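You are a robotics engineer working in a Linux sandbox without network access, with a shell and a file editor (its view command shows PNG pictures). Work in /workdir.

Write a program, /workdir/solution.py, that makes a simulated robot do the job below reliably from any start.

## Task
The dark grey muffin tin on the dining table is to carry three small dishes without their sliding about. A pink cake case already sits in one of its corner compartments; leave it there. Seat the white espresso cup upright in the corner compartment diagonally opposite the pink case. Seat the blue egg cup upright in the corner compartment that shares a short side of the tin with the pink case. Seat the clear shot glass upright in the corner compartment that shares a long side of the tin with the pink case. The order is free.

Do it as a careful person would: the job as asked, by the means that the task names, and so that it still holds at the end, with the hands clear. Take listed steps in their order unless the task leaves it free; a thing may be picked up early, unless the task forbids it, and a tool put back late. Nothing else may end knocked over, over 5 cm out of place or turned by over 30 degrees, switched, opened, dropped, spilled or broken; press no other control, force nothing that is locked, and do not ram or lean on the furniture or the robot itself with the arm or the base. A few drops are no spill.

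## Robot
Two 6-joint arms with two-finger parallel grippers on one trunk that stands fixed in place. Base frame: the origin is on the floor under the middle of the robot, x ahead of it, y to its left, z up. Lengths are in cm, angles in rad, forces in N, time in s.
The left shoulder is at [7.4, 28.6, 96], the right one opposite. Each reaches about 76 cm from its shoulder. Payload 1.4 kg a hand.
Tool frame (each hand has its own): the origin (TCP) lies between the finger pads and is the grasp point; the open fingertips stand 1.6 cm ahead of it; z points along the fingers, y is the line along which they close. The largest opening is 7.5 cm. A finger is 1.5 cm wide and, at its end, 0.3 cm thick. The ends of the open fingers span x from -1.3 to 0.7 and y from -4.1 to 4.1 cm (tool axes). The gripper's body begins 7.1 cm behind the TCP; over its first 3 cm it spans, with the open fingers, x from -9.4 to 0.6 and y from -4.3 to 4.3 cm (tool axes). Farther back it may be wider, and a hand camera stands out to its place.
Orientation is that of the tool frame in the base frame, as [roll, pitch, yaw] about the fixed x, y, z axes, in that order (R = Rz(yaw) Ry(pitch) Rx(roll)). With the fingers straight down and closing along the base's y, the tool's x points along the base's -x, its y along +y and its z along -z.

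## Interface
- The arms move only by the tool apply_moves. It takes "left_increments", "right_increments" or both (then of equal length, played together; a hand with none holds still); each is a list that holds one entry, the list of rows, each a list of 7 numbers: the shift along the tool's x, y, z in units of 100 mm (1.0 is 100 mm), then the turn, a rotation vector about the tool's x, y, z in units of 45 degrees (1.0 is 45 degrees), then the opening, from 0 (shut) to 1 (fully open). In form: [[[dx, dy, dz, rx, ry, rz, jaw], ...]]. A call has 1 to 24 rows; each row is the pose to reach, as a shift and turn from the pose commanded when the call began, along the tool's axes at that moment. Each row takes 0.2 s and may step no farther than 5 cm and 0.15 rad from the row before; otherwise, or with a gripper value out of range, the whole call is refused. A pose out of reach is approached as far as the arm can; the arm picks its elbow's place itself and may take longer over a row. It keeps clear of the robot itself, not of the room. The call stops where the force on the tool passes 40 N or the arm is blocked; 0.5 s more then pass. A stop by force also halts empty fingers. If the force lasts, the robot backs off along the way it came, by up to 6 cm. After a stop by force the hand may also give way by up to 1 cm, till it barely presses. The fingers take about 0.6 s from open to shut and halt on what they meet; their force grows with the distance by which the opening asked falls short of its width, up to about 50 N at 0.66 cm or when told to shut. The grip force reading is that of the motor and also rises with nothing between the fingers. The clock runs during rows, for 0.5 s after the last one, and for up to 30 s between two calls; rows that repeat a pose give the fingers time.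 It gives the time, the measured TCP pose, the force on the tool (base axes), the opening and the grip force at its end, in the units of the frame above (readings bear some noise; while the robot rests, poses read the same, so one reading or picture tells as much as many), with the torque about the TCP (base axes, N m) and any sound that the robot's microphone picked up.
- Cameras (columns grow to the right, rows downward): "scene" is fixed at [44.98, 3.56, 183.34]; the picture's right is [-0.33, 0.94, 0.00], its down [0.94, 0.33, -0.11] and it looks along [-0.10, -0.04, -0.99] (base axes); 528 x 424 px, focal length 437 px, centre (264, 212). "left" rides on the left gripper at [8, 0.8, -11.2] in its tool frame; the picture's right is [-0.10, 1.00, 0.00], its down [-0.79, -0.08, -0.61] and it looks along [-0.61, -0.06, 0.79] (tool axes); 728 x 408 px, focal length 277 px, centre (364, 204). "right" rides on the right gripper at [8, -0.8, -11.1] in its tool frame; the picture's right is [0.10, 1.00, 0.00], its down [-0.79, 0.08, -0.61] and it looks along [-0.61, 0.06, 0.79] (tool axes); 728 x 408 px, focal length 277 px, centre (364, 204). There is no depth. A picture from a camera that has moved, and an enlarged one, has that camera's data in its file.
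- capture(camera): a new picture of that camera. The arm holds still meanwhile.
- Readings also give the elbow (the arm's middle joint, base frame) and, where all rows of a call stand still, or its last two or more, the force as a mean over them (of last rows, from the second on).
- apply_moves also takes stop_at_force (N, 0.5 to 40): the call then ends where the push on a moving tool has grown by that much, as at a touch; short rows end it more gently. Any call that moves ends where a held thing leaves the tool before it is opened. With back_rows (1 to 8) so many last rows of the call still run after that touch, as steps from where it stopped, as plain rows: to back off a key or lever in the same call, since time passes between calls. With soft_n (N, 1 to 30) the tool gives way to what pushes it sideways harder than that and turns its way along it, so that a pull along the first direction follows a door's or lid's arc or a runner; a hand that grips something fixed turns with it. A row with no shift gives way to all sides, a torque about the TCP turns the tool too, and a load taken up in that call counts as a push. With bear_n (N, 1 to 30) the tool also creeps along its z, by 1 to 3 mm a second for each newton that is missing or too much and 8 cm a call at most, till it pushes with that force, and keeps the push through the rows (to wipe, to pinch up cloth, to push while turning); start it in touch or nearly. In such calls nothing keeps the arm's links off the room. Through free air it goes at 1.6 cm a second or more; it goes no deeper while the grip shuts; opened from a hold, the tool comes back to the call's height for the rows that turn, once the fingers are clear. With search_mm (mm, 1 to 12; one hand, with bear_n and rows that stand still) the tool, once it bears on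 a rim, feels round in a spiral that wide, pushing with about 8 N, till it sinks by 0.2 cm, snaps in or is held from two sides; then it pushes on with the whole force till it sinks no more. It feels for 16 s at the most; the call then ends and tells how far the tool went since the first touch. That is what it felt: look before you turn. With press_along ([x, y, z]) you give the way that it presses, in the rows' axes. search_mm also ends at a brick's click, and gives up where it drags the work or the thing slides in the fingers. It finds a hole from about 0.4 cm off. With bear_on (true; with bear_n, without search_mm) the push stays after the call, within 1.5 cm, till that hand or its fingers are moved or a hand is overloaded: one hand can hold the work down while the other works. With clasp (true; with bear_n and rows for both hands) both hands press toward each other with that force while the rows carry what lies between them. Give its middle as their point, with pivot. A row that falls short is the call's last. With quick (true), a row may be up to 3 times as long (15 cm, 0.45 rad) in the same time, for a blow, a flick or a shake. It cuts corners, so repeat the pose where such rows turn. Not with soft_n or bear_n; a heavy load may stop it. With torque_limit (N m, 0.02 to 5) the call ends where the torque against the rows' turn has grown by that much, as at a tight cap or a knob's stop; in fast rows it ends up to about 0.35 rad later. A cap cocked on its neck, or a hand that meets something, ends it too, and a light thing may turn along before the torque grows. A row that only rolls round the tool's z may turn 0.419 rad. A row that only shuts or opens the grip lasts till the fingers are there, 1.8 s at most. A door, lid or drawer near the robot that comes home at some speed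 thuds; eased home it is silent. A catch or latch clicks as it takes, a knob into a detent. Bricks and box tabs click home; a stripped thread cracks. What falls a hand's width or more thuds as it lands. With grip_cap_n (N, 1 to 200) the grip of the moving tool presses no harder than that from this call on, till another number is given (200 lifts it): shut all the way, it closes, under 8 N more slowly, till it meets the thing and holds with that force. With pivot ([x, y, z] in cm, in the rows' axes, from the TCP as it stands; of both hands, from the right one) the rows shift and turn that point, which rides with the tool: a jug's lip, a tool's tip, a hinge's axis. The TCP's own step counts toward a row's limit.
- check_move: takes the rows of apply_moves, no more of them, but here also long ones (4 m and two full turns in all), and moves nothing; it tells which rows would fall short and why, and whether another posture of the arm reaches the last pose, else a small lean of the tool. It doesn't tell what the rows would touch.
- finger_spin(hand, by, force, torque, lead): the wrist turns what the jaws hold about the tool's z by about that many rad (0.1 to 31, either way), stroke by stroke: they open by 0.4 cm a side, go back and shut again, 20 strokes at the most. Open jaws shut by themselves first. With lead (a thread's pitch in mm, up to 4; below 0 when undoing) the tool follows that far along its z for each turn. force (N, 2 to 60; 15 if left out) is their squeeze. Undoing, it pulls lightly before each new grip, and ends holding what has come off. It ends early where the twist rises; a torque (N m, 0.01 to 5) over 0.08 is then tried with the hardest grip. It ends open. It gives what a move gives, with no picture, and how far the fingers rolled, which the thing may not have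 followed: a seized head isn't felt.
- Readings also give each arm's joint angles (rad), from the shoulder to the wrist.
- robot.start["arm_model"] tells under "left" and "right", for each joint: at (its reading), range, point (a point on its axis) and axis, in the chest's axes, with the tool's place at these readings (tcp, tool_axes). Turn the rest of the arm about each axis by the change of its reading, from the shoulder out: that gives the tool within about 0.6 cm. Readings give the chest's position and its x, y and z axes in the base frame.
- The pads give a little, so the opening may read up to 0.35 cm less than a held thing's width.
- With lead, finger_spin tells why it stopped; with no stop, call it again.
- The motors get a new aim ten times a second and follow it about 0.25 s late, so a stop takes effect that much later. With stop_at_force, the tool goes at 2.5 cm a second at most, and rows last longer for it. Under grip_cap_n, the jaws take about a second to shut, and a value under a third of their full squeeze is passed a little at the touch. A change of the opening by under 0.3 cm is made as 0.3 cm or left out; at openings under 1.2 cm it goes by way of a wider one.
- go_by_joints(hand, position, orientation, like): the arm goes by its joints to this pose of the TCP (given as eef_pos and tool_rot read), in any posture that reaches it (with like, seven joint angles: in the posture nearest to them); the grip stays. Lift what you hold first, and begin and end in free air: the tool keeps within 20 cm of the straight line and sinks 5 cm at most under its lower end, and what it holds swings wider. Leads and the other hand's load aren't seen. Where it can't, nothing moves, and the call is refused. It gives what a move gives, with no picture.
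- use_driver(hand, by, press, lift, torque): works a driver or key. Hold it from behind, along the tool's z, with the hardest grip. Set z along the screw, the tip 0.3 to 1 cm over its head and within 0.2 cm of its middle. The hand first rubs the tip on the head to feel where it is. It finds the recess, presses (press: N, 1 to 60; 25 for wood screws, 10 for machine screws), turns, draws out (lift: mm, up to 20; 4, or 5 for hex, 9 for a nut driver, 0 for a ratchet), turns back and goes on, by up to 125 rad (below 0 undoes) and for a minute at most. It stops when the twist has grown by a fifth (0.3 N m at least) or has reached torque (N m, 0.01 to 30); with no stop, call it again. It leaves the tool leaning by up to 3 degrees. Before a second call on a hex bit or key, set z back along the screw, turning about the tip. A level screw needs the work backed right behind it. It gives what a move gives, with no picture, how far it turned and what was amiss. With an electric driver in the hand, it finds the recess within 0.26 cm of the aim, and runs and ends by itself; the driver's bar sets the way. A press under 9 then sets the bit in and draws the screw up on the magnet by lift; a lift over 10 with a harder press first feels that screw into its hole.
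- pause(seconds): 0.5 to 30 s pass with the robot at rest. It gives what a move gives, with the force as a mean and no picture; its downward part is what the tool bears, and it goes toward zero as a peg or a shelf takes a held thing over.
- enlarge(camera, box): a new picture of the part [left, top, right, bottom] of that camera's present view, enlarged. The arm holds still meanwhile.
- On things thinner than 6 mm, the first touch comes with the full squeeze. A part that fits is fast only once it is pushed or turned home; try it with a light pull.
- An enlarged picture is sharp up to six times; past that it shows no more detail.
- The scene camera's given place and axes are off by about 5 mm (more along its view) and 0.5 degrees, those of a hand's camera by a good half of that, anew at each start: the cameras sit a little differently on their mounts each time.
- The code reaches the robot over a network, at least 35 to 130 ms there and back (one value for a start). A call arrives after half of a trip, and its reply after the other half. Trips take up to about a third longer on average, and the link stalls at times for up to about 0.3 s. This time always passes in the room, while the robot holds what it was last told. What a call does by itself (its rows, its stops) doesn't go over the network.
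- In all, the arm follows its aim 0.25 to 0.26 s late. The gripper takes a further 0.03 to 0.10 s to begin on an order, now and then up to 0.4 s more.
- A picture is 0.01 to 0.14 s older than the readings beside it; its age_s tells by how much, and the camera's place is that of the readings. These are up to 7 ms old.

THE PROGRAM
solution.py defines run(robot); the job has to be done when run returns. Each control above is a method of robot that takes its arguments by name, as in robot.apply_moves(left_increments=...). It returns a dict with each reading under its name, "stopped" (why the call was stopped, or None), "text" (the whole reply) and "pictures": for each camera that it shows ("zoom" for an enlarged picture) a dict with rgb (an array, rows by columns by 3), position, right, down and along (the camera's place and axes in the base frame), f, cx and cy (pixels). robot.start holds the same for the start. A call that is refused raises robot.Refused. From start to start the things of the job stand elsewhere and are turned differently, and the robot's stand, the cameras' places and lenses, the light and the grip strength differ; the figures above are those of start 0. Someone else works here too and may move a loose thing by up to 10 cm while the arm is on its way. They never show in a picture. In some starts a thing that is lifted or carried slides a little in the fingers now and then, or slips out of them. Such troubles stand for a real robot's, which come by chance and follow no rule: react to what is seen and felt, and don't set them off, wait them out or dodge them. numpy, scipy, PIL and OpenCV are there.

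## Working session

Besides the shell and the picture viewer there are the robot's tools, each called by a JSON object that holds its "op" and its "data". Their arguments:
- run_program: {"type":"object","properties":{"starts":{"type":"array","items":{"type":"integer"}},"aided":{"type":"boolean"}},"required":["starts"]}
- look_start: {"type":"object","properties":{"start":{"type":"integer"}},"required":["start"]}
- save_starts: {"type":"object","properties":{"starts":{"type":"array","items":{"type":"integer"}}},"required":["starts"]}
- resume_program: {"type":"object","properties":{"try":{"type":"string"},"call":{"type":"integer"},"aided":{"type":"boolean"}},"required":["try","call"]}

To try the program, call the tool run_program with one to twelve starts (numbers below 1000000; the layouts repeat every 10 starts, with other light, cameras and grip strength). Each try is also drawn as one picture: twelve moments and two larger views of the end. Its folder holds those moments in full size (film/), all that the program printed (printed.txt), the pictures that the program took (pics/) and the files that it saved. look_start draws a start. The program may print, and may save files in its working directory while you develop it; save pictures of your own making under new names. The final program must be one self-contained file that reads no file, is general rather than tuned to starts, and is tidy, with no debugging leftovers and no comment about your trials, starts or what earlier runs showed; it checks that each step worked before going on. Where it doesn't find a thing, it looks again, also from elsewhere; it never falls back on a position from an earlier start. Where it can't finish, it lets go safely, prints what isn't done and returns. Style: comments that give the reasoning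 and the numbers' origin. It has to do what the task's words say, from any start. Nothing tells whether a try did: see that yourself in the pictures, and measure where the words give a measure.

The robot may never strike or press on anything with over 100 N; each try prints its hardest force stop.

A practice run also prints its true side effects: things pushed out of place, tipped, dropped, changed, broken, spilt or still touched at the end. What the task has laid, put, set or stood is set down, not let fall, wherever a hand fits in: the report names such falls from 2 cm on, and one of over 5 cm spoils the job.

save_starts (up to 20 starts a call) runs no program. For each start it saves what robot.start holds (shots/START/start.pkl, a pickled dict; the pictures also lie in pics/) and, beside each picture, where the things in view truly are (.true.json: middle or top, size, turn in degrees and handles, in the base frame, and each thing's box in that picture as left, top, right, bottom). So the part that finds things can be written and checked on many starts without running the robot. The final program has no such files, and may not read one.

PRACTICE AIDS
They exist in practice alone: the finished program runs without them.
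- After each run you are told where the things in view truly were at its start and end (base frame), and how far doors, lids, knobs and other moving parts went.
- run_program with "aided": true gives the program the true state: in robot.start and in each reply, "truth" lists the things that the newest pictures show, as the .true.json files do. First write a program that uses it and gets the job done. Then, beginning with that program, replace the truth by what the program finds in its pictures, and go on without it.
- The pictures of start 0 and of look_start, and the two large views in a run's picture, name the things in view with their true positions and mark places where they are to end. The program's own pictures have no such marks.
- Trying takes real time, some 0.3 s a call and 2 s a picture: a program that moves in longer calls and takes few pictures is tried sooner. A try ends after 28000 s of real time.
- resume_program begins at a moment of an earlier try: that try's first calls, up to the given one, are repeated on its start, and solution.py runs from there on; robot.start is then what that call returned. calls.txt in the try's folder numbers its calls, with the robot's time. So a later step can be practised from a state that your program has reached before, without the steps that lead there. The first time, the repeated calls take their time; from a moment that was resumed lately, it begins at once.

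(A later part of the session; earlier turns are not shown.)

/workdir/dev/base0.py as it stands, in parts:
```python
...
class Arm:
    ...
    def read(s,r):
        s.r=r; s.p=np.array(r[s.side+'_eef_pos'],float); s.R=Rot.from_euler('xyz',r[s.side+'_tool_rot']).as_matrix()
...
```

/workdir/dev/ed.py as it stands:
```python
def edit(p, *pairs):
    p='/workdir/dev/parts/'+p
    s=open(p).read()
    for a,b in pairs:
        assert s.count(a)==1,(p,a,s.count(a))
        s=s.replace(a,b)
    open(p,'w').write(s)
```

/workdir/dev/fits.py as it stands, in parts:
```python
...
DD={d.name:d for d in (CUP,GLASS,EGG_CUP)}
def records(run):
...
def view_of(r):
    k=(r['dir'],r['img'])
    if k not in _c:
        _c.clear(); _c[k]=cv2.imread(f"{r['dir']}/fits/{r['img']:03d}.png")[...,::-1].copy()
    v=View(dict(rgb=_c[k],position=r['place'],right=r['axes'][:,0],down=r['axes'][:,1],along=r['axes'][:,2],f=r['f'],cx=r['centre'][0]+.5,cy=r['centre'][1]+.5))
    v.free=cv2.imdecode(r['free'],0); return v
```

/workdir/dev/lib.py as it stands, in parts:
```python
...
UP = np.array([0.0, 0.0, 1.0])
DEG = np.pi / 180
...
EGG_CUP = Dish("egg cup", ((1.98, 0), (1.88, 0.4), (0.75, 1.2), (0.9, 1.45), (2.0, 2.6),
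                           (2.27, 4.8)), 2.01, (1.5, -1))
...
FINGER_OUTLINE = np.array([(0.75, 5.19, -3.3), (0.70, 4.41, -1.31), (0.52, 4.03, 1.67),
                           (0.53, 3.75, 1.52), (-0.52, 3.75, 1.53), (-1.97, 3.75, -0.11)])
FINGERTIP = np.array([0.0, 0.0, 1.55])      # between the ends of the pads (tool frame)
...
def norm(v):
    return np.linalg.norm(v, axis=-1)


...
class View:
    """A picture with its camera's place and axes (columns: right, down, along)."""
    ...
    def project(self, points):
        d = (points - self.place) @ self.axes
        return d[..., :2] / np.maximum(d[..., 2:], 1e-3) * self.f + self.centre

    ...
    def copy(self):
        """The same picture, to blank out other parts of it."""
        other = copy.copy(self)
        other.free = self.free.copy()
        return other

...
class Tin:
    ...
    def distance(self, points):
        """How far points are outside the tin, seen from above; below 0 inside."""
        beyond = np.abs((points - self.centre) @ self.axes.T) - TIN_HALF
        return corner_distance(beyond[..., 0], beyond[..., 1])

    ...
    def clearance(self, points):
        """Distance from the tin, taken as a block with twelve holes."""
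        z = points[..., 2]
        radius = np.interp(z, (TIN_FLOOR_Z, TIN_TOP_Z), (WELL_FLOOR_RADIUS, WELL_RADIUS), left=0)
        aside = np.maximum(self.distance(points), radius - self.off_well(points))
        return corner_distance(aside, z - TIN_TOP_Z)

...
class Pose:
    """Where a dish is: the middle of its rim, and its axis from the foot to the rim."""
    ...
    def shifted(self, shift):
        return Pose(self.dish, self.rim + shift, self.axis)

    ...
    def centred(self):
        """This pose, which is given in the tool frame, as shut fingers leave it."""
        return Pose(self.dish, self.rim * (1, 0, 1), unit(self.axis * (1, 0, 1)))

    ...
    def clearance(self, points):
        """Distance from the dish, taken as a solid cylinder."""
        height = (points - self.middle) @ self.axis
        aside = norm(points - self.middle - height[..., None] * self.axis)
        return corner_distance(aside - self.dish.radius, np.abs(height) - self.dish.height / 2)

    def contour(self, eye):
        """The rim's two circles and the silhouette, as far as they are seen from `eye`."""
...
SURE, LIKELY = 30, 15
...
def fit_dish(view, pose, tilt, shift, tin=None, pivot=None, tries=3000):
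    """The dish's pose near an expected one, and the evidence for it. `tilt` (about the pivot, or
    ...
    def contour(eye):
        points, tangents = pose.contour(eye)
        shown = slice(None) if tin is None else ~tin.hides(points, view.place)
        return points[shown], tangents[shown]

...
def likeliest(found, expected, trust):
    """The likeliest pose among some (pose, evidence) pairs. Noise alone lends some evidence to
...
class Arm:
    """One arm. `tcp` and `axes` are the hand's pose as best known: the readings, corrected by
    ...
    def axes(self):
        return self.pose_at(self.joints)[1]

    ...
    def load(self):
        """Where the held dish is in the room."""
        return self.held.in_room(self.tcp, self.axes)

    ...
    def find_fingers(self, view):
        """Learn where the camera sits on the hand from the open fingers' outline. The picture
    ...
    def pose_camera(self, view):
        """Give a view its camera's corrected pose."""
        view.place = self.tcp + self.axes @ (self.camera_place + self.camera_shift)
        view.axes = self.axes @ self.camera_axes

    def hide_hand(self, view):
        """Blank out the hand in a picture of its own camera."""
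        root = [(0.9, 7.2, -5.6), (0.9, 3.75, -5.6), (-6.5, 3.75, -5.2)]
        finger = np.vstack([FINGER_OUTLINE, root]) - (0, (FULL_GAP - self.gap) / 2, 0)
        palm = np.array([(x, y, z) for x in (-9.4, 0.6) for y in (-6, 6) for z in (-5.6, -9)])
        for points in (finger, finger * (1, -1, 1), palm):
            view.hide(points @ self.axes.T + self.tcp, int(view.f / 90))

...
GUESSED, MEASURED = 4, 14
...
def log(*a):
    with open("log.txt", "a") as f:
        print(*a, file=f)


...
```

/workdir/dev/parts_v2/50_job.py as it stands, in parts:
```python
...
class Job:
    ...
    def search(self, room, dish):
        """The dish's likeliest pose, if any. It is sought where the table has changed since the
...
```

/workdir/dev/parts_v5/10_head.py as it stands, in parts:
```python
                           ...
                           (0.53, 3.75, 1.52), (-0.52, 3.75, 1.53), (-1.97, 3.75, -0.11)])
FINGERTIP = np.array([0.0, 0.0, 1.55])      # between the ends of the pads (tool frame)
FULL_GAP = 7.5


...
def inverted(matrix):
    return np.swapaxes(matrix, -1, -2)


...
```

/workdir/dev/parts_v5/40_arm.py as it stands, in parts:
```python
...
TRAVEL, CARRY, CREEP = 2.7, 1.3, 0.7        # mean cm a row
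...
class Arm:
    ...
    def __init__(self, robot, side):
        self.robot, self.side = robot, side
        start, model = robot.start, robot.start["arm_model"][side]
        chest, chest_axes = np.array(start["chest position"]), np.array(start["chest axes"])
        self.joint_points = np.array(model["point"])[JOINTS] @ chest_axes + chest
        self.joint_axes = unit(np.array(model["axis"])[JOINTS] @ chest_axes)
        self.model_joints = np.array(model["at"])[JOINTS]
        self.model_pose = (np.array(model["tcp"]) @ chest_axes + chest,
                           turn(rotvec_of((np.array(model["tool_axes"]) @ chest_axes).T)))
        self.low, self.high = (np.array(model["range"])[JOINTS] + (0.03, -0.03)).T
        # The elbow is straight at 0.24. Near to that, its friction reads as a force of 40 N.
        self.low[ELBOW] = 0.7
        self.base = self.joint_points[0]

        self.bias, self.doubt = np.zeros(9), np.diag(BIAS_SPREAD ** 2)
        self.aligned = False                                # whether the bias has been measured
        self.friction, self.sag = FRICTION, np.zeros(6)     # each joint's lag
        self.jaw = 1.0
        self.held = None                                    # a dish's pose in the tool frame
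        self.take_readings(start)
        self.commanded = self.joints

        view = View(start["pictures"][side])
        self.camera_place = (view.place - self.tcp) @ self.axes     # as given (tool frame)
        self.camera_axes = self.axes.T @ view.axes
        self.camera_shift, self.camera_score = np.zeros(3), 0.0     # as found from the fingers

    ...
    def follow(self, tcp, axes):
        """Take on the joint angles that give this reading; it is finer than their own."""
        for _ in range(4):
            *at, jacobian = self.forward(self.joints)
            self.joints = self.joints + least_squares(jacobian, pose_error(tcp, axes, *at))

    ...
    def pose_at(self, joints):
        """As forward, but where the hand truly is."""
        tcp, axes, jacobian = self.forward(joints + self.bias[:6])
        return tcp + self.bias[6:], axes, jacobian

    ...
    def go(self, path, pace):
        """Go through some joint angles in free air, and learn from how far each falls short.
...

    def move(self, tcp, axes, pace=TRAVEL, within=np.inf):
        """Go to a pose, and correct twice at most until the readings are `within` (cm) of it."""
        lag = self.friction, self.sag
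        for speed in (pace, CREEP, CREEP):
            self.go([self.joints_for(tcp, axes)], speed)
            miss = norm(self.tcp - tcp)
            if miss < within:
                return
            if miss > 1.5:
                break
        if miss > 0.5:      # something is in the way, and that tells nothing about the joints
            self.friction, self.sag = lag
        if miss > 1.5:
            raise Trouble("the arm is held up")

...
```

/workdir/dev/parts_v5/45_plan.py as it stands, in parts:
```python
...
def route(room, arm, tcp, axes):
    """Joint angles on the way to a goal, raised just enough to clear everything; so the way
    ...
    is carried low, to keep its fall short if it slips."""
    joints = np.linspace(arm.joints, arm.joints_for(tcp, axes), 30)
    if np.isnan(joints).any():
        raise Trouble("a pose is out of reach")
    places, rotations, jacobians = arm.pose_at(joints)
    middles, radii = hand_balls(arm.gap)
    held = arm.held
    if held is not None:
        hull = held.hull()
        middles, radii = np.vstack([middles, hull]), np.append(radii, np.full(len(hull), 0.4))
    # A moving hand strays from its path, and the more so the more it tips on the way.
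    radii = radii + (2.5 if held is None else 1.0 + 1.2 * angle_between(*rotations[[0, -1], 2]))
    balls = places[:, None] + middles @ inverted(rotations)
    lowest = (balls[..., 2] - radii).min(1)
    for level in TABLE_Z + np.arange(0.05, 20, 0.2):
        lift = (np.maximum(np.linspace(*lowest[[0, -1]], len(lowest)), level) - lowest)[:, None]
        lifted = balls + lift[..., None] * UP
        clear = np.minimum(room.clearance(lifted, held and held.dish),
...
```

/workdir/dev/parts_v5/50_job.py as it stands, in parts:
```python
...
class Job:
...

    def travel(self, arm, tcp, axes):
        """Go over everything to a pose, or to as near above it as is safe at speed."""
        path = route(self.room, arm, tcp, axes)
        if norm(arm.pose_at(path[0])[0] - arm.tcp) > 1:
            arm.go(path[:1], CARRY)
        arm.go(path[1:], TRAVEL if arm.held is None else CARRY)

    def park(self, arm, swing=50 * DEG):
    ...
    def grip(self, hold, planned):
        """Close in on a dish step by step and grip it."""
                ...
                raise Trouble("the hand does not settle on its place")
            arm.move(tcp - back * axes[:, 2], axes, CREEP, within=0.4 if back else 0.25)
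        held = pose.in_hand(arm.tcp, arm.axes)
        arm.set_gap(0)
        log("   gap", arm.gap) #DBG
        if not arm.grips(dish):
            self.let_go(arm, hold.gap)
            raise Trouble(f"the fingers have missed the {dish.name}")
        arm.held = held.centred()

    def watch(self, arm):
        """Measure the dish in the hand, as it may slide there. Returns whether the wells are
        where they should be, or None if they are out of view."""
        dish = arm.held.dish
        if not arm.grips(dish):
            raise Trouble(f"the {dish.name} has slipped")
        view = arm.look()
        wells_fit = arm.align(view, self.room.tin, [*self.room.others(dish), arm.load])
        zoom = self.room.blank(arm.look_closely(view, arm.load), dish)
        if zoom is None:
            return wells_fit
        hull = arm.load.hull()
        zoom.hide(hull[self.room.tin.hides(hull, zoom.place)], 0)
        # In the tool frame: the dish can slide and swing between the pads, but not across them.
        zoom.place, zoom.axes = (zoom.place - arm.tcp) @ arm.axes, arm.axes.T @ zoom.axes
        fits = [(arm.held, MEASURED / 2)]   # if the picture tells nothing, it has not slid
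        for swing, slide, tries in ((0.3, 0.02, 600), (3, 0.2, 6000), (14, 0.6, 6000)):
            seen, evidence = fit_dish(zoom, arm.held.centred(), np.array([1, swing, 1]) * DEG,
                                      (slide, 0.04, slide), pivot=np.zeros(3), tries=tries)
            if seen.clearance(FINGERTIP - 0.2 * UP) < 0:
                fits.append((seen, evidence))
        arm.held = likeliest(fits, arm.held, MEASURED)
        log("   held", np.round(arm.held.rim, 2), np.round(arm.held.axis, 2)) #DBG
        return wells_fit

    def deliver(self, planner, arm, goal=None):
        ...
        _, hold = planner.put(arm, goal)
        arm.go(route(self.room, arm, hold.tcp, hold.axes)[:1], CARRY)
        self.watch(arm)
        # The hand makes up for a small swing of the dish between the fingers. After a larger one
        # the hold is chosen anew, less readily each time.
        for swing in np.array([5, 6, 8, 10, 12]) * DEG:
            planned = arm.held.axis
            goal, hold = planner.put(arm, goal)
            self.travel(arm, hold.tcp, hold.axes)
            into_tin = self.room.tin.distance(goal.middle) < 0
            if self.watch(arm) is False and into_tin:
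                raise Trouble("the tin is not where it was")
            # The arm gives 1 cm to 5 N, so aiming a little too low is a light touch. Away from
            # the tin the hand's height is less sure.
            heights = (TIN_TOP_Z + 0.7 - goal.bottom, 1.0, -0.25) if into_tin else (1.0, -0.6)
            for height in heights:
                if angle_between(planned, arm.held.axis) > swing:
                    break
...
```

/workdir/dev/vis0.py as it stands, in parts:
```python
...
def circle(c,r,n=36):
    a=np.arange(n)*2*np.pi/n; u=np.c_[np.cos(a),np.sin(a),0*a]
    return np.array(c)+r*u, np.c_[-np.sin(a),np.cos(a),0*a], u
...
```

{"op": "resume_program", "data": {"try": "runs/034_start116", "call": 29, "aided": true}}

```text
start 116: the program ran to its end; ended at 41 s after 3 calls; force stops 0; side effects: egg cup is still touched; picture: runs/037_start116/film.png
truly, at the start (base frame, cm): espresso cup middle [49.7, -27.9, 78.8], turned -25.0 degrees; muffin tin top [57.3, -17.0, 76.5], turned -90.0 degrees; egg cup middle [49.8, 18.5, 78.4], turned -174.0 degrees; muffin tin top [57.3, 7.0, 76.5], turned -90.0 degrees; shot glass middle [39.4, -33.0, 78.8], turned 104.0 degrees; muffin tin top [40.7, -17.0, 76.4], turned -90.0 degrees; cake case middle [40.7, 7.0, 78.1], turned -90.0 degrees; muffin tin middle [49.0, -5.0, 77.7], turned -90.0 degrees
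truly, at the end (base frame, cm): espresso cup middle [49.1, -29.9, 78.8], turned -11.0 degrees; muffin tin top [55.2, -22.7, 76.5], turned -101.0 degrees; egg cup middle [57.3, 8.9, 81.4], turned 173.0 degrees; muffin tin top [59.8, 0.9, 76.6], turned -101.0 degrees; shot glass middle [39.4, -33.0, 78.8], turned 104.0 degrees; muffin tin top [38.8, -19.5, 76.4], turned -101.0 degrees; cake case middle [43.4, 4.1, 78.3], turned -101.0 degrees; muffin tin middle [49.3, -9.3, 77.7], turned -101.0 degrees; table runner middle [73.0, 22.8, 75.0], its own corners [[57.6, 120.8, 76.1], [57.8, -58.2, 58.0], [87.4, -58.3, 56.3], [87.5, 119.7, 76.1]], 96% lying open; lemon middle [70.5, 33.5, 79.8], turned -93.0 degrees; wire fruit basket middle [73.0, 37.0, 81.1], turned -90.0 degrees; lemon middle [75.4, 36.7, 79.9], turned -90.0 degrees; lemon middle [70.3, 39.5, 79.7], turned -86.0 degrees
[('espresso cup', [49.1, -29.9, 78.8]), ('muffin tin', None), ('egg cup', [57.2, 8.9, 81.4]), ('muffin tin', None), ('shot glass', [39.4, -33.0, 78.8]), ('muffin tin', None), ('cake case', [43.4, 4.1, 78.2]), ('muffin tin', [49.3, -9.3, 77.7]), ('table runner', [73.0, 22.8, 75.0]), ('lemon', [70.5, 33.5, 79.8]), ('wire fruit basket', [73.0, 37.0, 81.1]), ('lemon', [75.4, 36.7, 79.9]), ('lemon', [70.3, 39.5, 79.7])]
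[('espresso cup', [49.1, -29.9, 78.8], 0), ('egg cup', [57.2, 8.9, 81.4], 3), ('shot glass', [39.4, -33.0, 78.8], 0), ('cake case', [43.4, 4.1, 78.2], 0), ('muffin tin', [49.3, -9.3, 77.7], 0), ('table runner', [73.0, 22.8, 75.0], None), ('lemon', [70.5, 33.5, 79.8], 10), ('wire fruit basket', [73.0, 37.0, 81.1], 0), ('lemon', [75.4, 36.7, 79.9], 31), ('lemon', [70.3, 39.5, 79.7], 25)]
pause 41.3 [57.32, 8.5, 85.16] [-5.4, 4.4, -0.1] {'muffin tin': ([49.3, -9.3, 77.7], 0, None), 'egg cup': ([57.2, 8.9, 81.4], 3, None)}
```

{"op": "save_starts", "data": {"starts": [116]}}

```text
shots/116: start.pkl, pics/000_scene.true.json, pics/000_right.true.json, pics/000_left.true.json
```

```bash
cd /workdir; cat dev/fits.py; for r in 017_start17 022_start57; do echo == $r; n=$(grep -n "TRUTH muffin" runs/$r/log.txt | sed -n 2p | cut -d: -f1); sed -n "$((n-14)),$((n+8))p" runs/$r/log.txt | cut -c1-190; done
```

```text
import sys,json,glob,pickle,os; sys.path.insert(0,'/workdir/dev')
import lib
from lib import *
lib.log=lambda *a:None; lib.show=lambda *a:None; lib.dump_fit=lambda *a:None
np.set_printoptions(precision=2,suppress=True,linewidth=200)
DD={d.name:d for d in (CUP,GLASS,EGG_CUP)}
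def records(run):
    for d in sorted(glob.glob(f'/workdir/runs/{run}')):
        with open(d+'/fits/fits.pkl','rb') as f:
            while True:
                try: r=pickle.load(f)
                except EOFError: break
                r['dir']=d
                r['pose']=Pose(DD[r['pose'][0]],*r['pose'][1:]); r['found']=Pose(DD[r['found'][0]],*r['found'][1:])
                r['tin']=r['tin'] and Tin(*r['tin'])
                r['kind']='held' if r['tin'] is None else 'over' if r['place'][2]>150 else 'hand'
                t=r['truth'].get(r['found'].dish.name); r['label']='true'
                if r['tin'] is not None:
                    off=r['tin'].centre-r['truth']['muffin tin']['centre']; 
                    e=norm((r['found'].middle-off-t['centre'])[:2]); dt=abs(r['found'].tilt/DEG-t['tilt'])
                    r['label']='true' if e<1 and dt<12 else 'near' if e<4 else 'false'
                    r['where']=('tin' if r['tin'].distance(r['found'].middle)<0 else 'table')+('' if t['tilt']<15 or r['label']=='false' else '-lying')
                else: r['where']='lying' if t['tilt']>15 else ''
                yield r
_c={}
def view_of(r):
    k=(r['dir'],r['img'])
    if k not in _c:
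        _c.clear(); _c[k]=cv2.imread(f"{r['dir']}/fits/{r['img']:03d}.png")[...,::-1].copy()
    v=View(dict(rgb=_c[k],position=r['place'],right=r['axes'][:,0],down=r['axes'][:,1],along=r['axes'][:,2],f=r['f'],cx=r['centre'][0]+.5,cy=r['centre'][1]+.5))
    v.free=cv2.imdecode(r['free'],0); return v
== 017_start17
      TRUTH shot glass [46.8, -40.6, 78.8] tilt 0 c188
   gap 4.48
   PLAN stage 0 cost 0.0 goal [ 45.5 -19.1  79.2] tilt 0 right grip [-0.   0.   0.1] pitch 0 z [ 0.  0. -1.] y [-0.26  0.97  0.  ] gap 6.1
      TRUTH shot glass [46.7, -40.6, 83.2] tilt 1 c189
   move right [ 46.5 -42.6  86.5] miss [-0.05  0.06 -0.5 ] gap 4.48
      TRUTH shot glass [46.8, -40.6, 83.2] tilt 1 c190
   align right 0.93 n72 rot [-0.  0.  0.] shift [-0.09  0.07  0.18]
      [dbg 99 call 190]
   fit shot glass E43 0.86 n84 col [-0.16 -0.11 -0.1 ] at [-0.18 -0.02  2.5 ] moved [-0.1  0.  -0.4] tilt 179 hd 89
      [dbg 100 call 191]
   held [-0.18  0.   -0.25] [ 0.    0.01 -1.  ]
   PLAN stage 0 cost 0.0 goal [ 45.5 -19.1  79.2] tilt 0 right grip [-0.2  0.  -0.3] pitch -0 z [-0.    0.01 -1.  ] y [-0.26  0.97  0.01] gap 6.1
      TRUTH espresso cup [41.8, -22.1, 78.7] tilt 86 c192
      TRUTH shot glass [45.5, -18.6, 82.9] tilt 2 c192
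      TRUTH muffin tin [53.1, -2.9, 77.7] tilt 0 c192
      TRUTH cake case [46.8, 10.3, 78.3] tilt 0 c192
   move right [ 45.3 -19.2  86.1] miss [-0.1   0.05 -0.66] gap 4.46
   align right 0.21 n100 rot [0.7 0.  0.7] shift [-1.12  1.33  1.42]
      [dbg 101 call 193]
   fit shot glass E30 0.74 n75 col [-0.12 -0.08 -0.07] at [-0.3  -0.02  2.5 ] moved [-0.  0.  0.] tilt 178 hd 21
      [dbg 102 call 194]
   held [-0.22  0.01 -0.24] [ 0.03  0.01 -1.  ]
      TRUTH shot glass [46.9, -40.4, 83.6] tilt 1 c196
== 022_start57
   PLAN stage 0 cost 1.8 goal [62.6  7.8 78.8] tilt 0 left grip [-0.4  0.   0.5] pitch 60 z [ 0.61 -0.61 -0.5 ] y [0.71 0.71 0.  ] gap 6.0
      TRUTH egg cup [57.6, 31.4, 82.2] tilt 86 c306
   move left [58.5 30.  83.8] miss [-0.31  0.06 -0.7 ] gap 4.47 elbow 0.80
   fit egg cup E28 0.78 col [0.12 0.47 0.66] at [ 1.76 -0.04  1.63] moved [ 0.1 -0.  -0. ] tilt 119 hd 179
      [dbg 194 call 308]
   fit egg cup E29 0.79 col [0.12 0.47 0.66] at [ 1.76 -0.04  1.63] moved [ 0.1 -0.  -0. ] tilt 119 hd 179
      [dbg 195 call 308]
   held [-0.34 -0.01  0.47] [-0.87  0.01 -0.49]
   PLAN stage 0 cost 1.9 goal [62.6  7.8 78.8] tilt 0 left grip [-0.3 -0.   0.5] pitch 61 z [ 0.62 -0.62 -0.49] y [0.71 0.7  0.01] gap 6.0
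      TRUTH egg cup [61.2, 20.8, 82.4] tilt 46 c309
      TRUTH espresso cup [60.1, -22.2, 79.8] tilt 1 c310
      TRUTH egg cup [62.4, 9.1, 81.4] tilt 4 c310
      TRUTH shot glass [43.6, -20.6, 79.2] tilt 0 c310
      TRUTH cake case [45.5, 3.2, 78.3] tilt 0 c310
      TRUTH muffin tin [52.8, -9.5, 77.7] tilt 0 c310
   move left [62.2  8.2 85.6] miss [ 0.15  1.62 -1.5 ] gap 4.47 elbow 1.56
   align left 0.37 w5.8 rot [-0.4 -1.6  0.6] shift [ 0.51  0.01 -0.21]
      [dbg 196 call 311]
   fit egg cup E25 0.79 col [0.13 0.48 0.73] at [ 1.78 -0.04  1.64] moved [-0. -0.  0.] tilt 118 hd 179
      [dbg 197 call 312]
   fit egg cup E26 0.79 col [0.13 0.48 0.72] at [ 1.78 -0.05  1.65] moved [-0. -0.  0.] tilt 118 hd 179
      [dbg 198 call 312]
   held [-0.34 -0.02  0.52] [-0.88  0.01 -0.47]
```

```bash
cd /workdir; cat > dev/t23.py <<'E'
import sys; sys.path.insert(0,'/workdir/dev')
from fits import *
import types
R=types.SimpleNamespace(start=pickle.load(open('/workdir/shots/116/start.pkl','rb')))
arm=Arm(R,'left')
def pic(n):
    f='/workdir/runs/034_start116/pics/'+n
    j=json.load(open(f+'.json')); j['rgb']=cv2.imread(f+'.png')[...,::-1].copy(); return View(j)
for n in ('010_left','013_left'):
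    arm.find_fingers(pic(n)); print(arm.camera_shift,arm.camera_score)
ims=[]
for n,gap in (('029_zoom',6.0),('034_zoom',4.4),('038_zoom',4.4),('052_zoom',4.4)):
    z=pic(n); arm.gap=gap
    arm.pose_camera(z); arm.hide_hand(z)
    z.place,z.axes=(z.place-arm.tcp)@arm.axes,arm.axes.T@z.axes
    held=Pose(EGG_CUP,np.array([-0.2,0,-0.1]),-np.array([np.sin(15*DEG),0,np.cos(15*DEG)]))
    print(n)
    for swing,slide,tries in ((0.3,0.02,600),(3,0.2,6000),(14,0.6,6000),(14,1.0,6000)):
        seen,e=fit_dish(z,held,np.array([1,swing,1])*DEG,(slide,0.04,slide),pivot=np.zeros(3),tries=tries)
        print('  ',swing,slide,round(e),seen.rim,seen.axis,'clear',round(seen.clearance(FINGERTIP-0.2*UP),2))
    im=z.rgb.copy()
    for p in z.project(seen.contour(z.place)[0]): cv2.circle(im,tuple(int(x) for x in p),1,(0,255,0),-1)
    for p in z.project(held.contour(z.place)[0]): cv2.circle(im,tuple(int(x) for x in p),1,(255,0,0),-1)
    ims.append(cv2.resize(im,(450,450))[...,::-1])
cv2.imwrite('/workdir/v/a.png',np.hstack(ims))
E
python3 dev/t23.py
```

```text
[ 0.2   0.09 -0.49] 0.6923603888426522
[ 0.2   0.09 -0.47] 0.8596350822771984
029_zoom
   0.3 0.02 -8 [-0.2  -0.02 -0.1 ] [-0.26 -0.01 -0.97] clear -1.45
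   3 0.2 60 [-0.09 -0.04 -0.13] [-0.51  0.   -0.86] clear -1.32
   14 0.6 60 [-0.09 -0.04 -0.13] [-0.51  0.   -0.86] clear -1.32
   14 1.0 60 [-0.09 -0.04 -0.13] [-0.51  0.   -0.86] clear -1.32
034_zoom
   0.3 0.02 -8 [-0.21 -0.01 -0.1 ] [-0.25  0.   -0.97] clear -1.46
   3 0.2 -1 [-0.64 -0.02 -0.51] [-0.39  0.   -0.92] clear -1.97
   14 0.6 59 [ 0.6  -0.    1.03] [-0.5  -0.   -0.87] clear 0.02
   14 1.0 59 [ 0.6  -0.    1.03] [-0.5  -0.   -0.87] clear 0.02
038_zoom
   0.3 0.02 -8 [-0.21 -0.01 -0.1 ] [-0.26  0.02 -0.97] clear -1.45
   3 0.2 0 [-0.61 -0.01 -0.41] [-0.37  0.02 -0.93] clear -1.86
   14 0.6 57 [0.61 0.   1.02] [-0.51 -0.   -0.86] clear 0.02
   14 1.0 57 [0.61 0.   1.02] [-0.51 -0.   -0.86] clear 0.02
052_zoom
   0.3 0.02 -9 [-0.21 -0.03 -0.11] [-0.26 -0.   -0.97] clear -1.46
   3 0.2 2 [0.16 0.04 0.27] [-0.07 -0.01 -1.  ] clear -1.06
   14 0.6 58 [0.6  0.   1.03] [-0.52 -0.   -0.85] clear 0.04
   14 1.0 58 [0.6  0.   1.03] [-0.52 -0.   -0.85] clear 0.04
```

View /workdir/v/a.png

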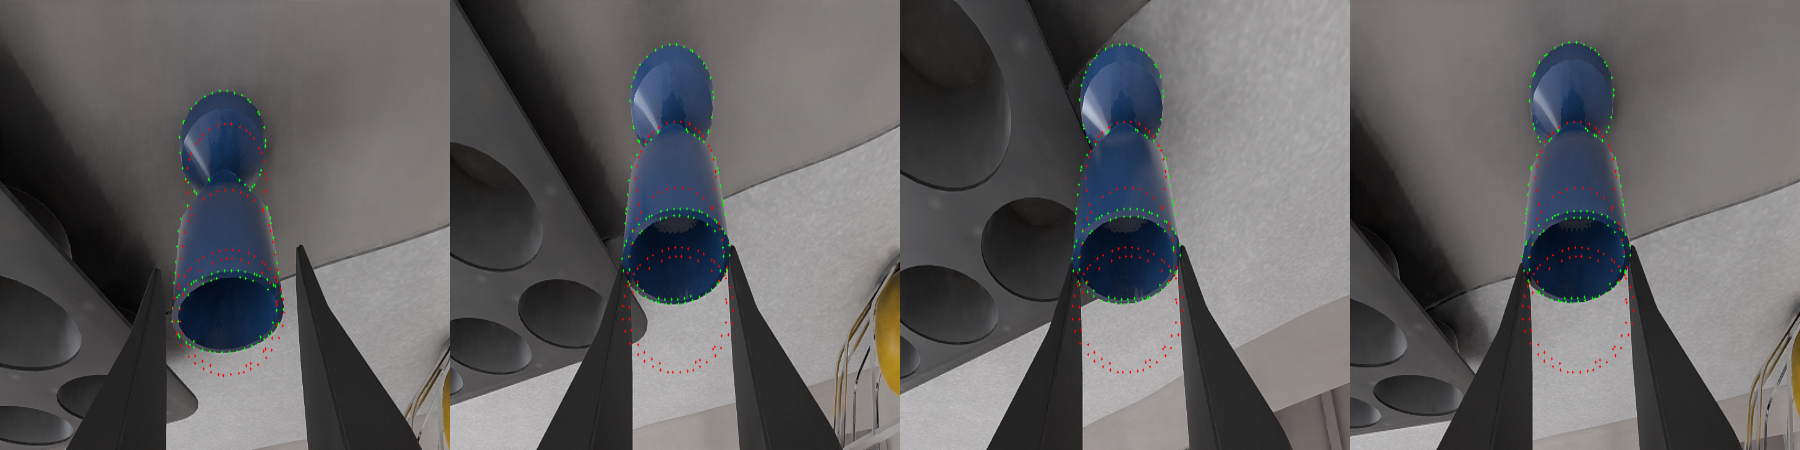

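```bash
cd /workdir; cat > dev/t24.py <<'E'
import glob,re,numpy as np
num=lambda s:np.array([float(x) for x in s.replace(',',' ').split()])
n=0;ng=0
for f in sorted(glob.glob('/workdir/runs/0[123]*/log.txt')):
    if int(f.split('/')[3][:3])<14: continue
    n+=1
    cur=None;out=[];lastplan=None
    def flush():
        global ng
        if cur and len(cur['h'])>0:
            ng+=1
            h=np.array([cur['g']]+cur['h']); d=np.linalg.norm(np.diff(h,axis=0),axis=1)
            if d.max()>0.55 or cur.get('stop'): print(f.split('/')[3],cur['dish'],'steps',np.round(d,1),cur.get('stop',''))
    dish=None
    for l in open(f):
        if l.startswith('ADVANCE'): flush(); cur=None; dish=l.split()[1]
        m=re.search(r'PLAN.*grip \[(.*?)\]',l)
        if l.startswith('   gap'): cur=dict(dish=dish,g=None,h=[])
        elif m and cur and cur['g'] is None: cur['g']=num(m.group(1))
        m=re.match(r'\s+held \[(.*?)\]',l)
        if m and cur and cur['g'] is not None: cur['h'].append(num(m.group(1)))
        if 'left the tool' in l and cur and 'STOPPED' in l:
            cur['stop']='SLIP after %d watches'%len(cur['h'])
            if not cur['h']: print(f.split('/')[3],dish,'SLIP on lift')
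    flush()
print(n,ng)
E
python3 dev/t24.py
```

```text
017_start17 espresso steps [0.] SLIP after 1 watches
017_start17 egg SLIP on lift
017_start17 egg SLIP on lift
017_start40 egg SLIP on lift
017_start41 shot steps [0.7 0.  0.  0.  0.  0.  0.  0.  0.  0.  0.  0.  0.  0. ] 
017_start41 egg steps [0.] SLIP after 1 watches
021_start17 egg SLIP on lift
021_start2 egg steps [0.3] SLIP after 1 watches
021_start2 shot steps [1.9] SLIP after 1 watches
021_start2 espresso SLIP on lift
021_start50 espresso steps [0.2] SLIP after 1 watches
021_start50 espresso SLIP on lift
021_start51 espresso steps [0.3 0.6 0.  0.  0. ] 
021_start59 egg steps [0.2 0.9 0.  0.  0. ] 
022_start53 egg steps [0.  0.  0.9 0. ] 
022_start53 espresso SLIP on lift
022_start53 shot steps [0.8 0.4 0.3 0.4 0.1 0.1 0. ] 
022_start58 shot steps [0.  0.4 0.9 0.7 1.1 0.6 0.3 0.3 1.6 0.  0.  0.2 0.3 0.  0.1] 
022_start58 shot steps [0.2 0.1 0.3 0.6 0.3 0.3 0.2 0.  1.5 0.  0. ] 
022_start58 shot SLIP on lift
022_start58 shot SLIP on lift
023_start51 egg SLIP on lift
023_start51 shot SLIP on lift
023_start51 shot SLIP on lift
023_start51 shot steps [1.2 0.  0.  0.  0. ] 
023_start53 egg SLIP on lift
023_start56 shot SLIP on lift
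023_start56 espresso SLIP on lift
023_start58 egg SLIP on lift
029_start62 egg SLIP on lift
035_start116 shot steps [0.6 0.  0.  0.  0. ] 
68 209
```

```bash
cd /workdir; cat > dev/t25.py <<'E'
import sys; sys.path.insert(0,'/workdir/dev')
from fits import *
from multiprocessing import Pool
PAD=FINGER_OUTLINE[3:]*(1,0,1)
recs=[r for r in records('032_start7*') if r['kind']=='held' and r['tries']==600]
# the first two looks of each grip: after the lift and after the carry
keep=[];last=None;n=0
for r in recs:
    k=(r['dir'],r['pose'].dish.name); n=n+1 if k==last else 0; last=k
    if n<2: keep.append(r)
SETS={'old':((0.3,0.02,0,600),(3,0.2,0,6000),(14,0.6,0,6000)),
      'wide':((0.3,0.02,0,600),(3,0.2,0,6000),(14,0.6,0,6000),(5,1.0,0,6000)),
      'down':((0.3,0.02,0,600),(3,0.2,0,6000),(14,0.6,0,6000),(5,0.4,1.4,6000))}
def one(r):
    v=view_of(r); true=r['found']; out={}
    for s in (0,0.7,1.3,1.9):
        prior=true.shifted(s*true.axis).centred(); cache={}
        for name,S in SETS.items():
            fits=[(prior,MEASURED/2)]
            for p in S:
                if p not in cache:
                    swing,slide,down,tries=p
                    cache[p]=fit_dish(v,prior.shifted(-down*prior.axis),np.array([1,swing,1])*DEG,(slide,0.04,slide),pivot=np.zeros(3),tries=tries)
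                if cache[p][0].clearance(PAD).min()<0.2: fits.append(cache[p])
            got=likeliest(fits,prior,MEASURED)
            out[s,name]=norm(got.foot-true.foot)
    return true.dish.name,r['evidence'],out
with Pool(2) as p: res=p.map(one,keep)
for d in DD:
    rs=[x for x in res if x[0]==d]
    print(d,len(rs),'evidence',np.round(np.percentile([x[1] for x in rs],(0,25,50,100))))
    for s in (0,0.7,1.3,1.9):
        print('  slide',s,{n:(sum(x[2][s,n]>0.4 for x in rs),round(max(x[2][s,n] for x in rs),2)) for n in SETS})
E
time OMP_NUM_THREADS=1 python3 dev/t25.py
```

```text
espresso cup 20 evidence [ 2. 10. 37. 53.]
  slide 0 {'old': (np.int64(1), np.float64(0.45)), 'wide': (np.int64(1), np.float64(0.45)), 'down': (np.int64(1), np.float64(0.45))}
  slide 0.7 {'old': (np.int64(1), np.float64(0.45)), 'wide': (np.int64(1), np.float64(0.45)), 'down': (np.int64(1), np.float64(0.45))}
  slide 1.3 {'old': (np.int64(1), np.float64(0.45)), 'wide': (np.int64(1), np.float64(0.45)), 'down': (np.int64(1), np.float64(0.45))}
  slide 1.9 {'old': (np.int64(2), np.float64(1.9)), 'wide': (np.int64(1), np.float64(0.45)), 'down': (np.int64(1), np.float64(0.45))}
shot glass 20 evidence [ 2. 24. 28. 41.]
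  slide 0 {'old': (np.int64(1), np.float64(0.42)), 'wide': (np.int64(1), np.float64(0.42)), 'down': (np.int64(1), np.float64(0.42))}
  slide 0.7 {'old': (np.int64(1), np.float64(0.42)), 'wide': (np.int64(1), np.float64(0.42)), 'down': (np.int64(1), np.float64(0.42))}
  slide 1.3 {'old': (np.int64(2), np.float64(0.56)), 'wide': (np.int64(2), np.float64(0.56)), 'down': (np.int64(2), np.float64(0.56))}
  slide 1.9 {'old': (np.int64(1), np.float64(0.42)), 'wide': (np.int64(1), np.float64(0.42)), 'down': (np.int64(1), np.float64(0.42))}
egg cup 20 evidence [-3. 40. 42. 53.]
  slide 0 {'old': (np.int64(0), np.float64(0.14)), 'wide': (np.int64(0), np.float64(0.14)), 'down': (np.int64(0), np.float64(0.14))}
  slide 0.7 {'old': (np.int64(20), np.float64(0.71)), 'wide': (np.int64(20), np.float64(0.71)), 'down': (np.int64(20), np.float64(0.71))}
  slide 1.3 {'old': (np.int64(20), np.float64(1.31)), 'wide': (np.int64(20), np.float64(1.31)), 'down': (np.int64(20), np.float64(1.31))}
  slide 1.9 {'old': (np.int64(20), np.float64(1.9)), 'wide': (np.int64(20), np.float64(1.9)), 'down': (np.int64(20), np.float64(1.9))}
real	0m54.306s
user	1m37.358s
sys	0m4.252s
```

```bash
cd /workdir; sed -i 's/^def one(r):/def one(k):\n    r=keep[k]/; s/p.map(one,keep)/p.map(one,range(len(keep)))/; s/{n:(sum(x\[2\]\[s,n\]>0.4 for x in rs),round(max(x\[2\]\[s,n\] for x in rs),2))/{n:(int(sum(x[2][s,n]>0.4 for x in rs)),round(float(max(x[2][s,n] for x in rs)),2))/' dev/t25.py; time OMP_NUM_THREADS=1 python3 dev/t25.py
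```

```text
espresso cup 20 evidence [ 2. 10. 37. 53.]
  slide 0 {'old': (1, 0.45), 'wide': (1, 0.45), 'down': (1, 0.45)}
  slide 0.7 {'old': (1, 0.45), 'wide': (1, 0.45), 'down': (1, 0.45)}
  slide 1.3 {'old': (1, 0.45), 'wide': (1, 0.45), 'down': (1, 0.45)}
  slide 1.9 {'old': (2, 1.9), 'wide': (1, 0.45), 'down': (1, 0.45)}
shot glass 20 evidence [ 2. 24. 28. 41.]
  slide 0 {'old': (1, 0.42), 'wide': (1, 0.42), 'down': (1, 0.42)}
  slide 0.7 {'old': (1, 0.42), 'wide': (1, 0.42), 'down': (1, 0.42)}
  slide 1.3 {'old': (2, 0.56), 'wide': (2, 0.56), 'down': (2, 0.56)}
  slide 1.9 {'old': (1, 0.42), 'wide': (1, 0.42), 'down': (1, 0.42)}
egg cup 20 evidence [-3. 40. 42. 53.]
  slide 0 {'old': (1, 0.43), 'wide': (1, 0.43), 'down': (1, 0.43)}
  slide 0.7 {'old': (1, 0.46), 'wide': (1, 0.46), 'down': (1, 0.46)}
  slide 1.3 {'old': (1, 0.46), 'wide': (1, 0.46), 'down': (1, 0.46)}
  slide 1.9 {'old': (1, 0.46), 'wide': (1, 0.46), 'down': (1, 0.46)}
real	0m53.166s
user	1m36.290s
sys	0m4.340s
```

```bash
cd /workdir; python3 - <<'E'
s=open('dev/t25.py').read()
a=s.index("SETS="); b=s.index("def one")
s=s[:a]+"""SETS={'old':((0.3,0.02,0,600),(3,0.2,0,6000),(14,0.6,0,6000)),
      'wide4':((0.3,0.02,0,600),(3,0.2,0,6000),(14,0.6,0,6000),(5,1.0,0,6000)),
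      'wide3':((0.3,0.02,0,600),(3,0.2,0,6000),(14,0.9,0,9000))}
"""+s[b:]
s=s.replace("records('032_start7*')","chain(records('032_start7*'),records('029_*'),records('023_*'))").replace("x[2][s,n]>0.4","x[2][s,n]>0.6").replace("if n<2: keep","if n<2 and r['evidence']>15: keep")
open('dev/t25.py','w').write(s)
E
time OMP_NUM_THREADS=1 python3 dev/t25.py
```

```text
espresso cup 32 evidence [19. 33. 45. 83.]
  slide 0 {'old': (0, 0.25), 'wide4': (0, 0.26), 'wide3': (0, 0.25)}
  slide 0.7 {'old': (0, 0.26), 'wide4': (0, 0.26), 'wide3': (0, 0.26)}
  slide 1.3 {'old': (3, 1.31), 'wide4': (2, 1.3), 'wide3': (3, 1.31)}
  slide 1.9 {'old': (4, 1.9), 'wide4': (2, 1.9), 'wide3': (3, 1.9)}
shot glass 35 evidence [15. 23. 28. 41.]
  slide 0 {'old': (0, 0.31), 'wide4': (0, 0.31), 'wide3': (0, 0.31)}
  slide 0.7 {'old': (6, 0.72), 'wide4': (6, 0.72), 'wide3': (6, 0.72)}
  slide 1.3 {'old': (5, 1.31), 'wide4': (5, 1.31), 'wide3': (8, 1.31)}
  slide 1.9 {'old': (7, 1.9), 'wide4': (7, 1.9), 'wide3': (7, 1.9)}
egg cup 32 evidence [16. 39. 42. 53.]
  slide 0 {'old': (0, 0.2), 'wide4': (0, 0.2), 'wide3': (0, 0.2)}
  slide 0.7 {'old': (0, 0.2), 'wide4': (0, 0.2), 'wide3': (0, 0.23)}
  slide 1.3 {'old': (2, 1.3), 'wide4': (2, 1.3), 'wide3': (2, 1.3)}
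  slide 1.9 {'old': (2, 1.9), 'wide4': (2, 1.9), 'wide3': (2, 1.9)}
real	1m24.528s
user	2m39.098s
sys	0m6.327s
```

```bash
cd /workdir; cat > /tmp/e2.py <<'E'
import sys; sys.path.insert(0,'/workdir/dev')
from ed import edit
edit('10_head.py',
("""FINGERTIP = np.array([0.0, 0.0, 1.55])      # between the ends of the pads (tool frame)
""",
"""FINGERTIP = np.array([0.0, 0.0, 1.55])      # between the ends of the pads (tool frame)
PAD_CORNERS = FINGER_OUTLINE[3:] * (1, 0, 1)
"""))
edit('40_arm.py',
("""        self.held = None                                    # a dish's pose in the tool frame
""",
"""        self.held = None                                    # a dish's pose in the tool frame
        self.held_is_sure = True                            # whether a picture has borne it out
"""))
edit('45_plan.py',
("""        hull = held.hull()
        middles, radii""",
"""        # Unseen, the dish may have slid down by as much as the pads overlap it, some 1.5 cm.
        hull = held.hull() - (0 if arm.held_is_sure else 1.5) * UP @ arm.axes
        middles, radii"""))
edit('50_job.py',
("""        arm.held = held.centred()
""","""        arm.held, arm.held_is_sure = held.centred(), True
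"""),
("""            if seen.clearance(FINGERTIP - 0.2 * UP) < 0:
                fits.append((seen, evidence))
        arm.held = likeliest(fits, arm.held, MEASURED)
        log("   held", np.round(arm.held.rim, 2), np.round(arm.held.axis, 2)) #DBG
        return wells_fit
""",
"""            # One corner of the pads is enough to hold it; 0.2 cm is the error of a fit.
            if seen.clearance(PAD_CORNERS).min() < 0.2:
                fits.append((seen, evidence))
        arm.held = likeliest(fits, arm.held, MEASURED)
        arm.held_is_sure = dict(fits)[arm.held] > LIKELY
        log("   held", np.round(arm.held.rim, 2), np.round(arm.held.axis, 2), "" if arm.held_is_sure else "UNSURE") #DBG
        return wells_fit

    def carry(self, arm, hold):
        \"\"\"Carry the held dish to above a hold. If it has slid down on the way it would shove the
        tin, so it is measured once more just short of the tin's edge.\"\"\"
        path = route(self.room, arm, hold.tcp, hold.axes)
        places, rotations, _ = arm.pose_at(path)
        hulls = places[:, None] + arm.held.hull() @ inverted(rotations)
        edge = (self.room.tin.distance(hulls).min(1) < 1).argmax()      # 0 if it is not crossed
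        if norm(places[edge] - places[0]) > 2:
            self.follow(arm, path[:edge])
            self.watch(arm)
        self.travel(arm, hold.tcp, hold.axes)
"""),
("""            self.travel(arm, hold.tcp, hold.axes)
            into_tin""","""            self.carry(arm, hold)
            into_tin"""),
("""    def travel(self, arm, tcp, axes):
        \"\"\"Go over everything to a pose, or to as near above it as is safe at speed.\"\"\"
        path = route(self.room, arm, tcp, axes)
        if norm(arm.pose_at(path[0])[0] - arm.tcp) > 1:
            arm.go(path[:1], CARRY)
        arm.go(path[1:], TRAVEL if arm.held is None else CARRY)
""",
"""    def travel(self, arm, tcp, axes):
        \"\"\"Go over everything to a pose, or to as near above it as is safe at speed.\"\"\"
        arm.take_route(route(self.room, arm, tcp, axes))
"""),
("self.follow(arm, path[:edge])","arm.take_route(path[:edge])"))
edit('40_arm.py',
("""    def move(self, tcp, axes, pace=TRAVEL, within=np.inf):
""",
"""    def take_route(self, path):
        \"\"\"Rise to where a route begins, then go along it.\"\"\"
        if norm(self.pose_at(path[0])[0] - self.tcp) > 1:
            self.go(path[:1], CARRY)
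        self.go(path, TRAVEL if self.held is None else CARRY)

    def move(self, tcp, axes, pace=TRAVEL, within=np.inf):
"""))
E
python3 /tmp/e2.py && dev/build.sh && awk 'length>100 && !/#DBG/' dev/parts/[1-8]*.py; cat dev/scen.py
```

```text
1862 solution.py


# Practice only: lets each dish go once in an awkward way, so that the recovery can be tried.
SCEN_MODES = MODES
_carry = Job.deliver
_count = Counter()


def _awkward(self, planner, arm, only=None):
    dish = arm.held.dish
    _count[dish] += 1
    if _count[dish] > 1:
        return _carry(self, planner, arm, only)
    rng = np.random.default_rng(int(self.robot.start["pictures"]["scene"]["rgb"].sum()) + len(dish.name))
    goal, put = planner.put(arm)
    start = arm.load
    arm.go(route(self.room, arm, put.tcp, put.axes)[:1], CARRY)
    mode = rng.choice(SCEN_MODES)
    for _ in range(300):
        if mode == "table":
            tilt, place, floor = rng.uniform(30, 50) * DEG, start.middle + 2 * heading(rng.uniform(-1.5, 1.5)), TABLE_Z + 0.3
            way = rng.uniform(-2.0, 2.0)
        else:
            tilt, floor, way = rng.uniform(0, 35) * DEG, TIN_TOP_Z + 1.2, rng.uniform(-np.pi, np.pi)
            place = start.middle + rng.uniform(0.45, 1.15) * (goal.middle - start.middle) + rng.normal(size=3) * 1.5
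            if self.room.tin.distance(place) > 0.5:
                continue
        axis = np.sin(tilt) * heading(way) + np.cos(tilt) * UP
        pose = Pose.around(dish, place, axis)
        pose = pose.shifted((floor - pose.bottom) * UP)
        if min(o.clearance(pose.hull()).min() for o in self.room.others(dish)) < 1 or self.room.tin.clearance(pose.hull()).min() < 0.3:
            continue
        hold = planner.holds(arm, pose, [arm.held])[0]
        if hold.cost < 50:
            break
    else:
        return _carry(self, planner, arm, only)
    log(f"SCEN {mode} {dish.name} at {np.round(pose.middle, 1)} tilt {tilt / DEG:.0f} way {way / DEG:.0f}")
    self.travel(arm, hold.tcp, hold.axes)
    arm.move(hold.tcp, hold.axes, CREEP)
    arm.set_gap(FULL_GAP)
    self.last_seen[dish], arm.held = self.room.dropped(arm.load), None
    raise Trouble("SCEN let go")


Job.deliver = _awkward
```

```bash
cd /workdir; python3 - <<'E'
import sys; sys.path.insert(0,'/workdir/dev')
from ed import edit
edit('40_arm.py',("        self.go(path, TRAVEL if","        self.go(path[1:], TRAVEL if"))
edit('50_job.py',("""        edge = (self.room.tin.distance(hulls).min(1) < 1).argmax()      # 0 if it is not crossed
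        if norm(places[edge] - places[0]) > 2:
""","""        edge = (self.room.tin.distance(hulls).min(1) < 1).argmax()
        if edge > 3:    # else the way begins at the edge, or does not cross it
"""))
E
cat > dev/scen2.py <<'E'


# Practice only: takes each dish too high and tells the arm that it has not, as after a slide.
_grip, _watch = Job.grip, Job.watch
_skip = [0]


def _high_grip(self, hold, planned):
    dish = planned.dish
    rng = np.random.default_rng(int(self.robot.start["pictures"]["scene"]["rgb"].sum()) + len(dish.name))
    if planned.tilt != 0:
        return _grip(self, hold, planned)
    depth = -((PAD_CORNERS - hold.grip.rim) @ hold.grip.axis).min()
    slide = min(depth - 0.55, rng.uniform(1.2, 1.9))
    hold.grip = hold.grip.shifted(-slide * hold.grip.axis)
    _grip(self, hold, planned)
    hold.arm.held = hold.arm.held.shifted(slide * hold.arm.held.axis)
    _skip[0] = int(rng.random() < 0.5)
    log(f"SCEN slide {dish.name} {slide:.2f} {'late' if _skip[0] else 'early'}")


def _late_watch(self, arm):
    if _skip[0]:
        _skip[0] = 0
        return None
    return _watch(self, arm)


Job.grip, Job.watch = _high_grip, _late_watch
E
dev/build.sh; cat dev/scen2.py >> solution.py; python3 -m py_compile solution.py
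```

```text
1862 solution.py
```

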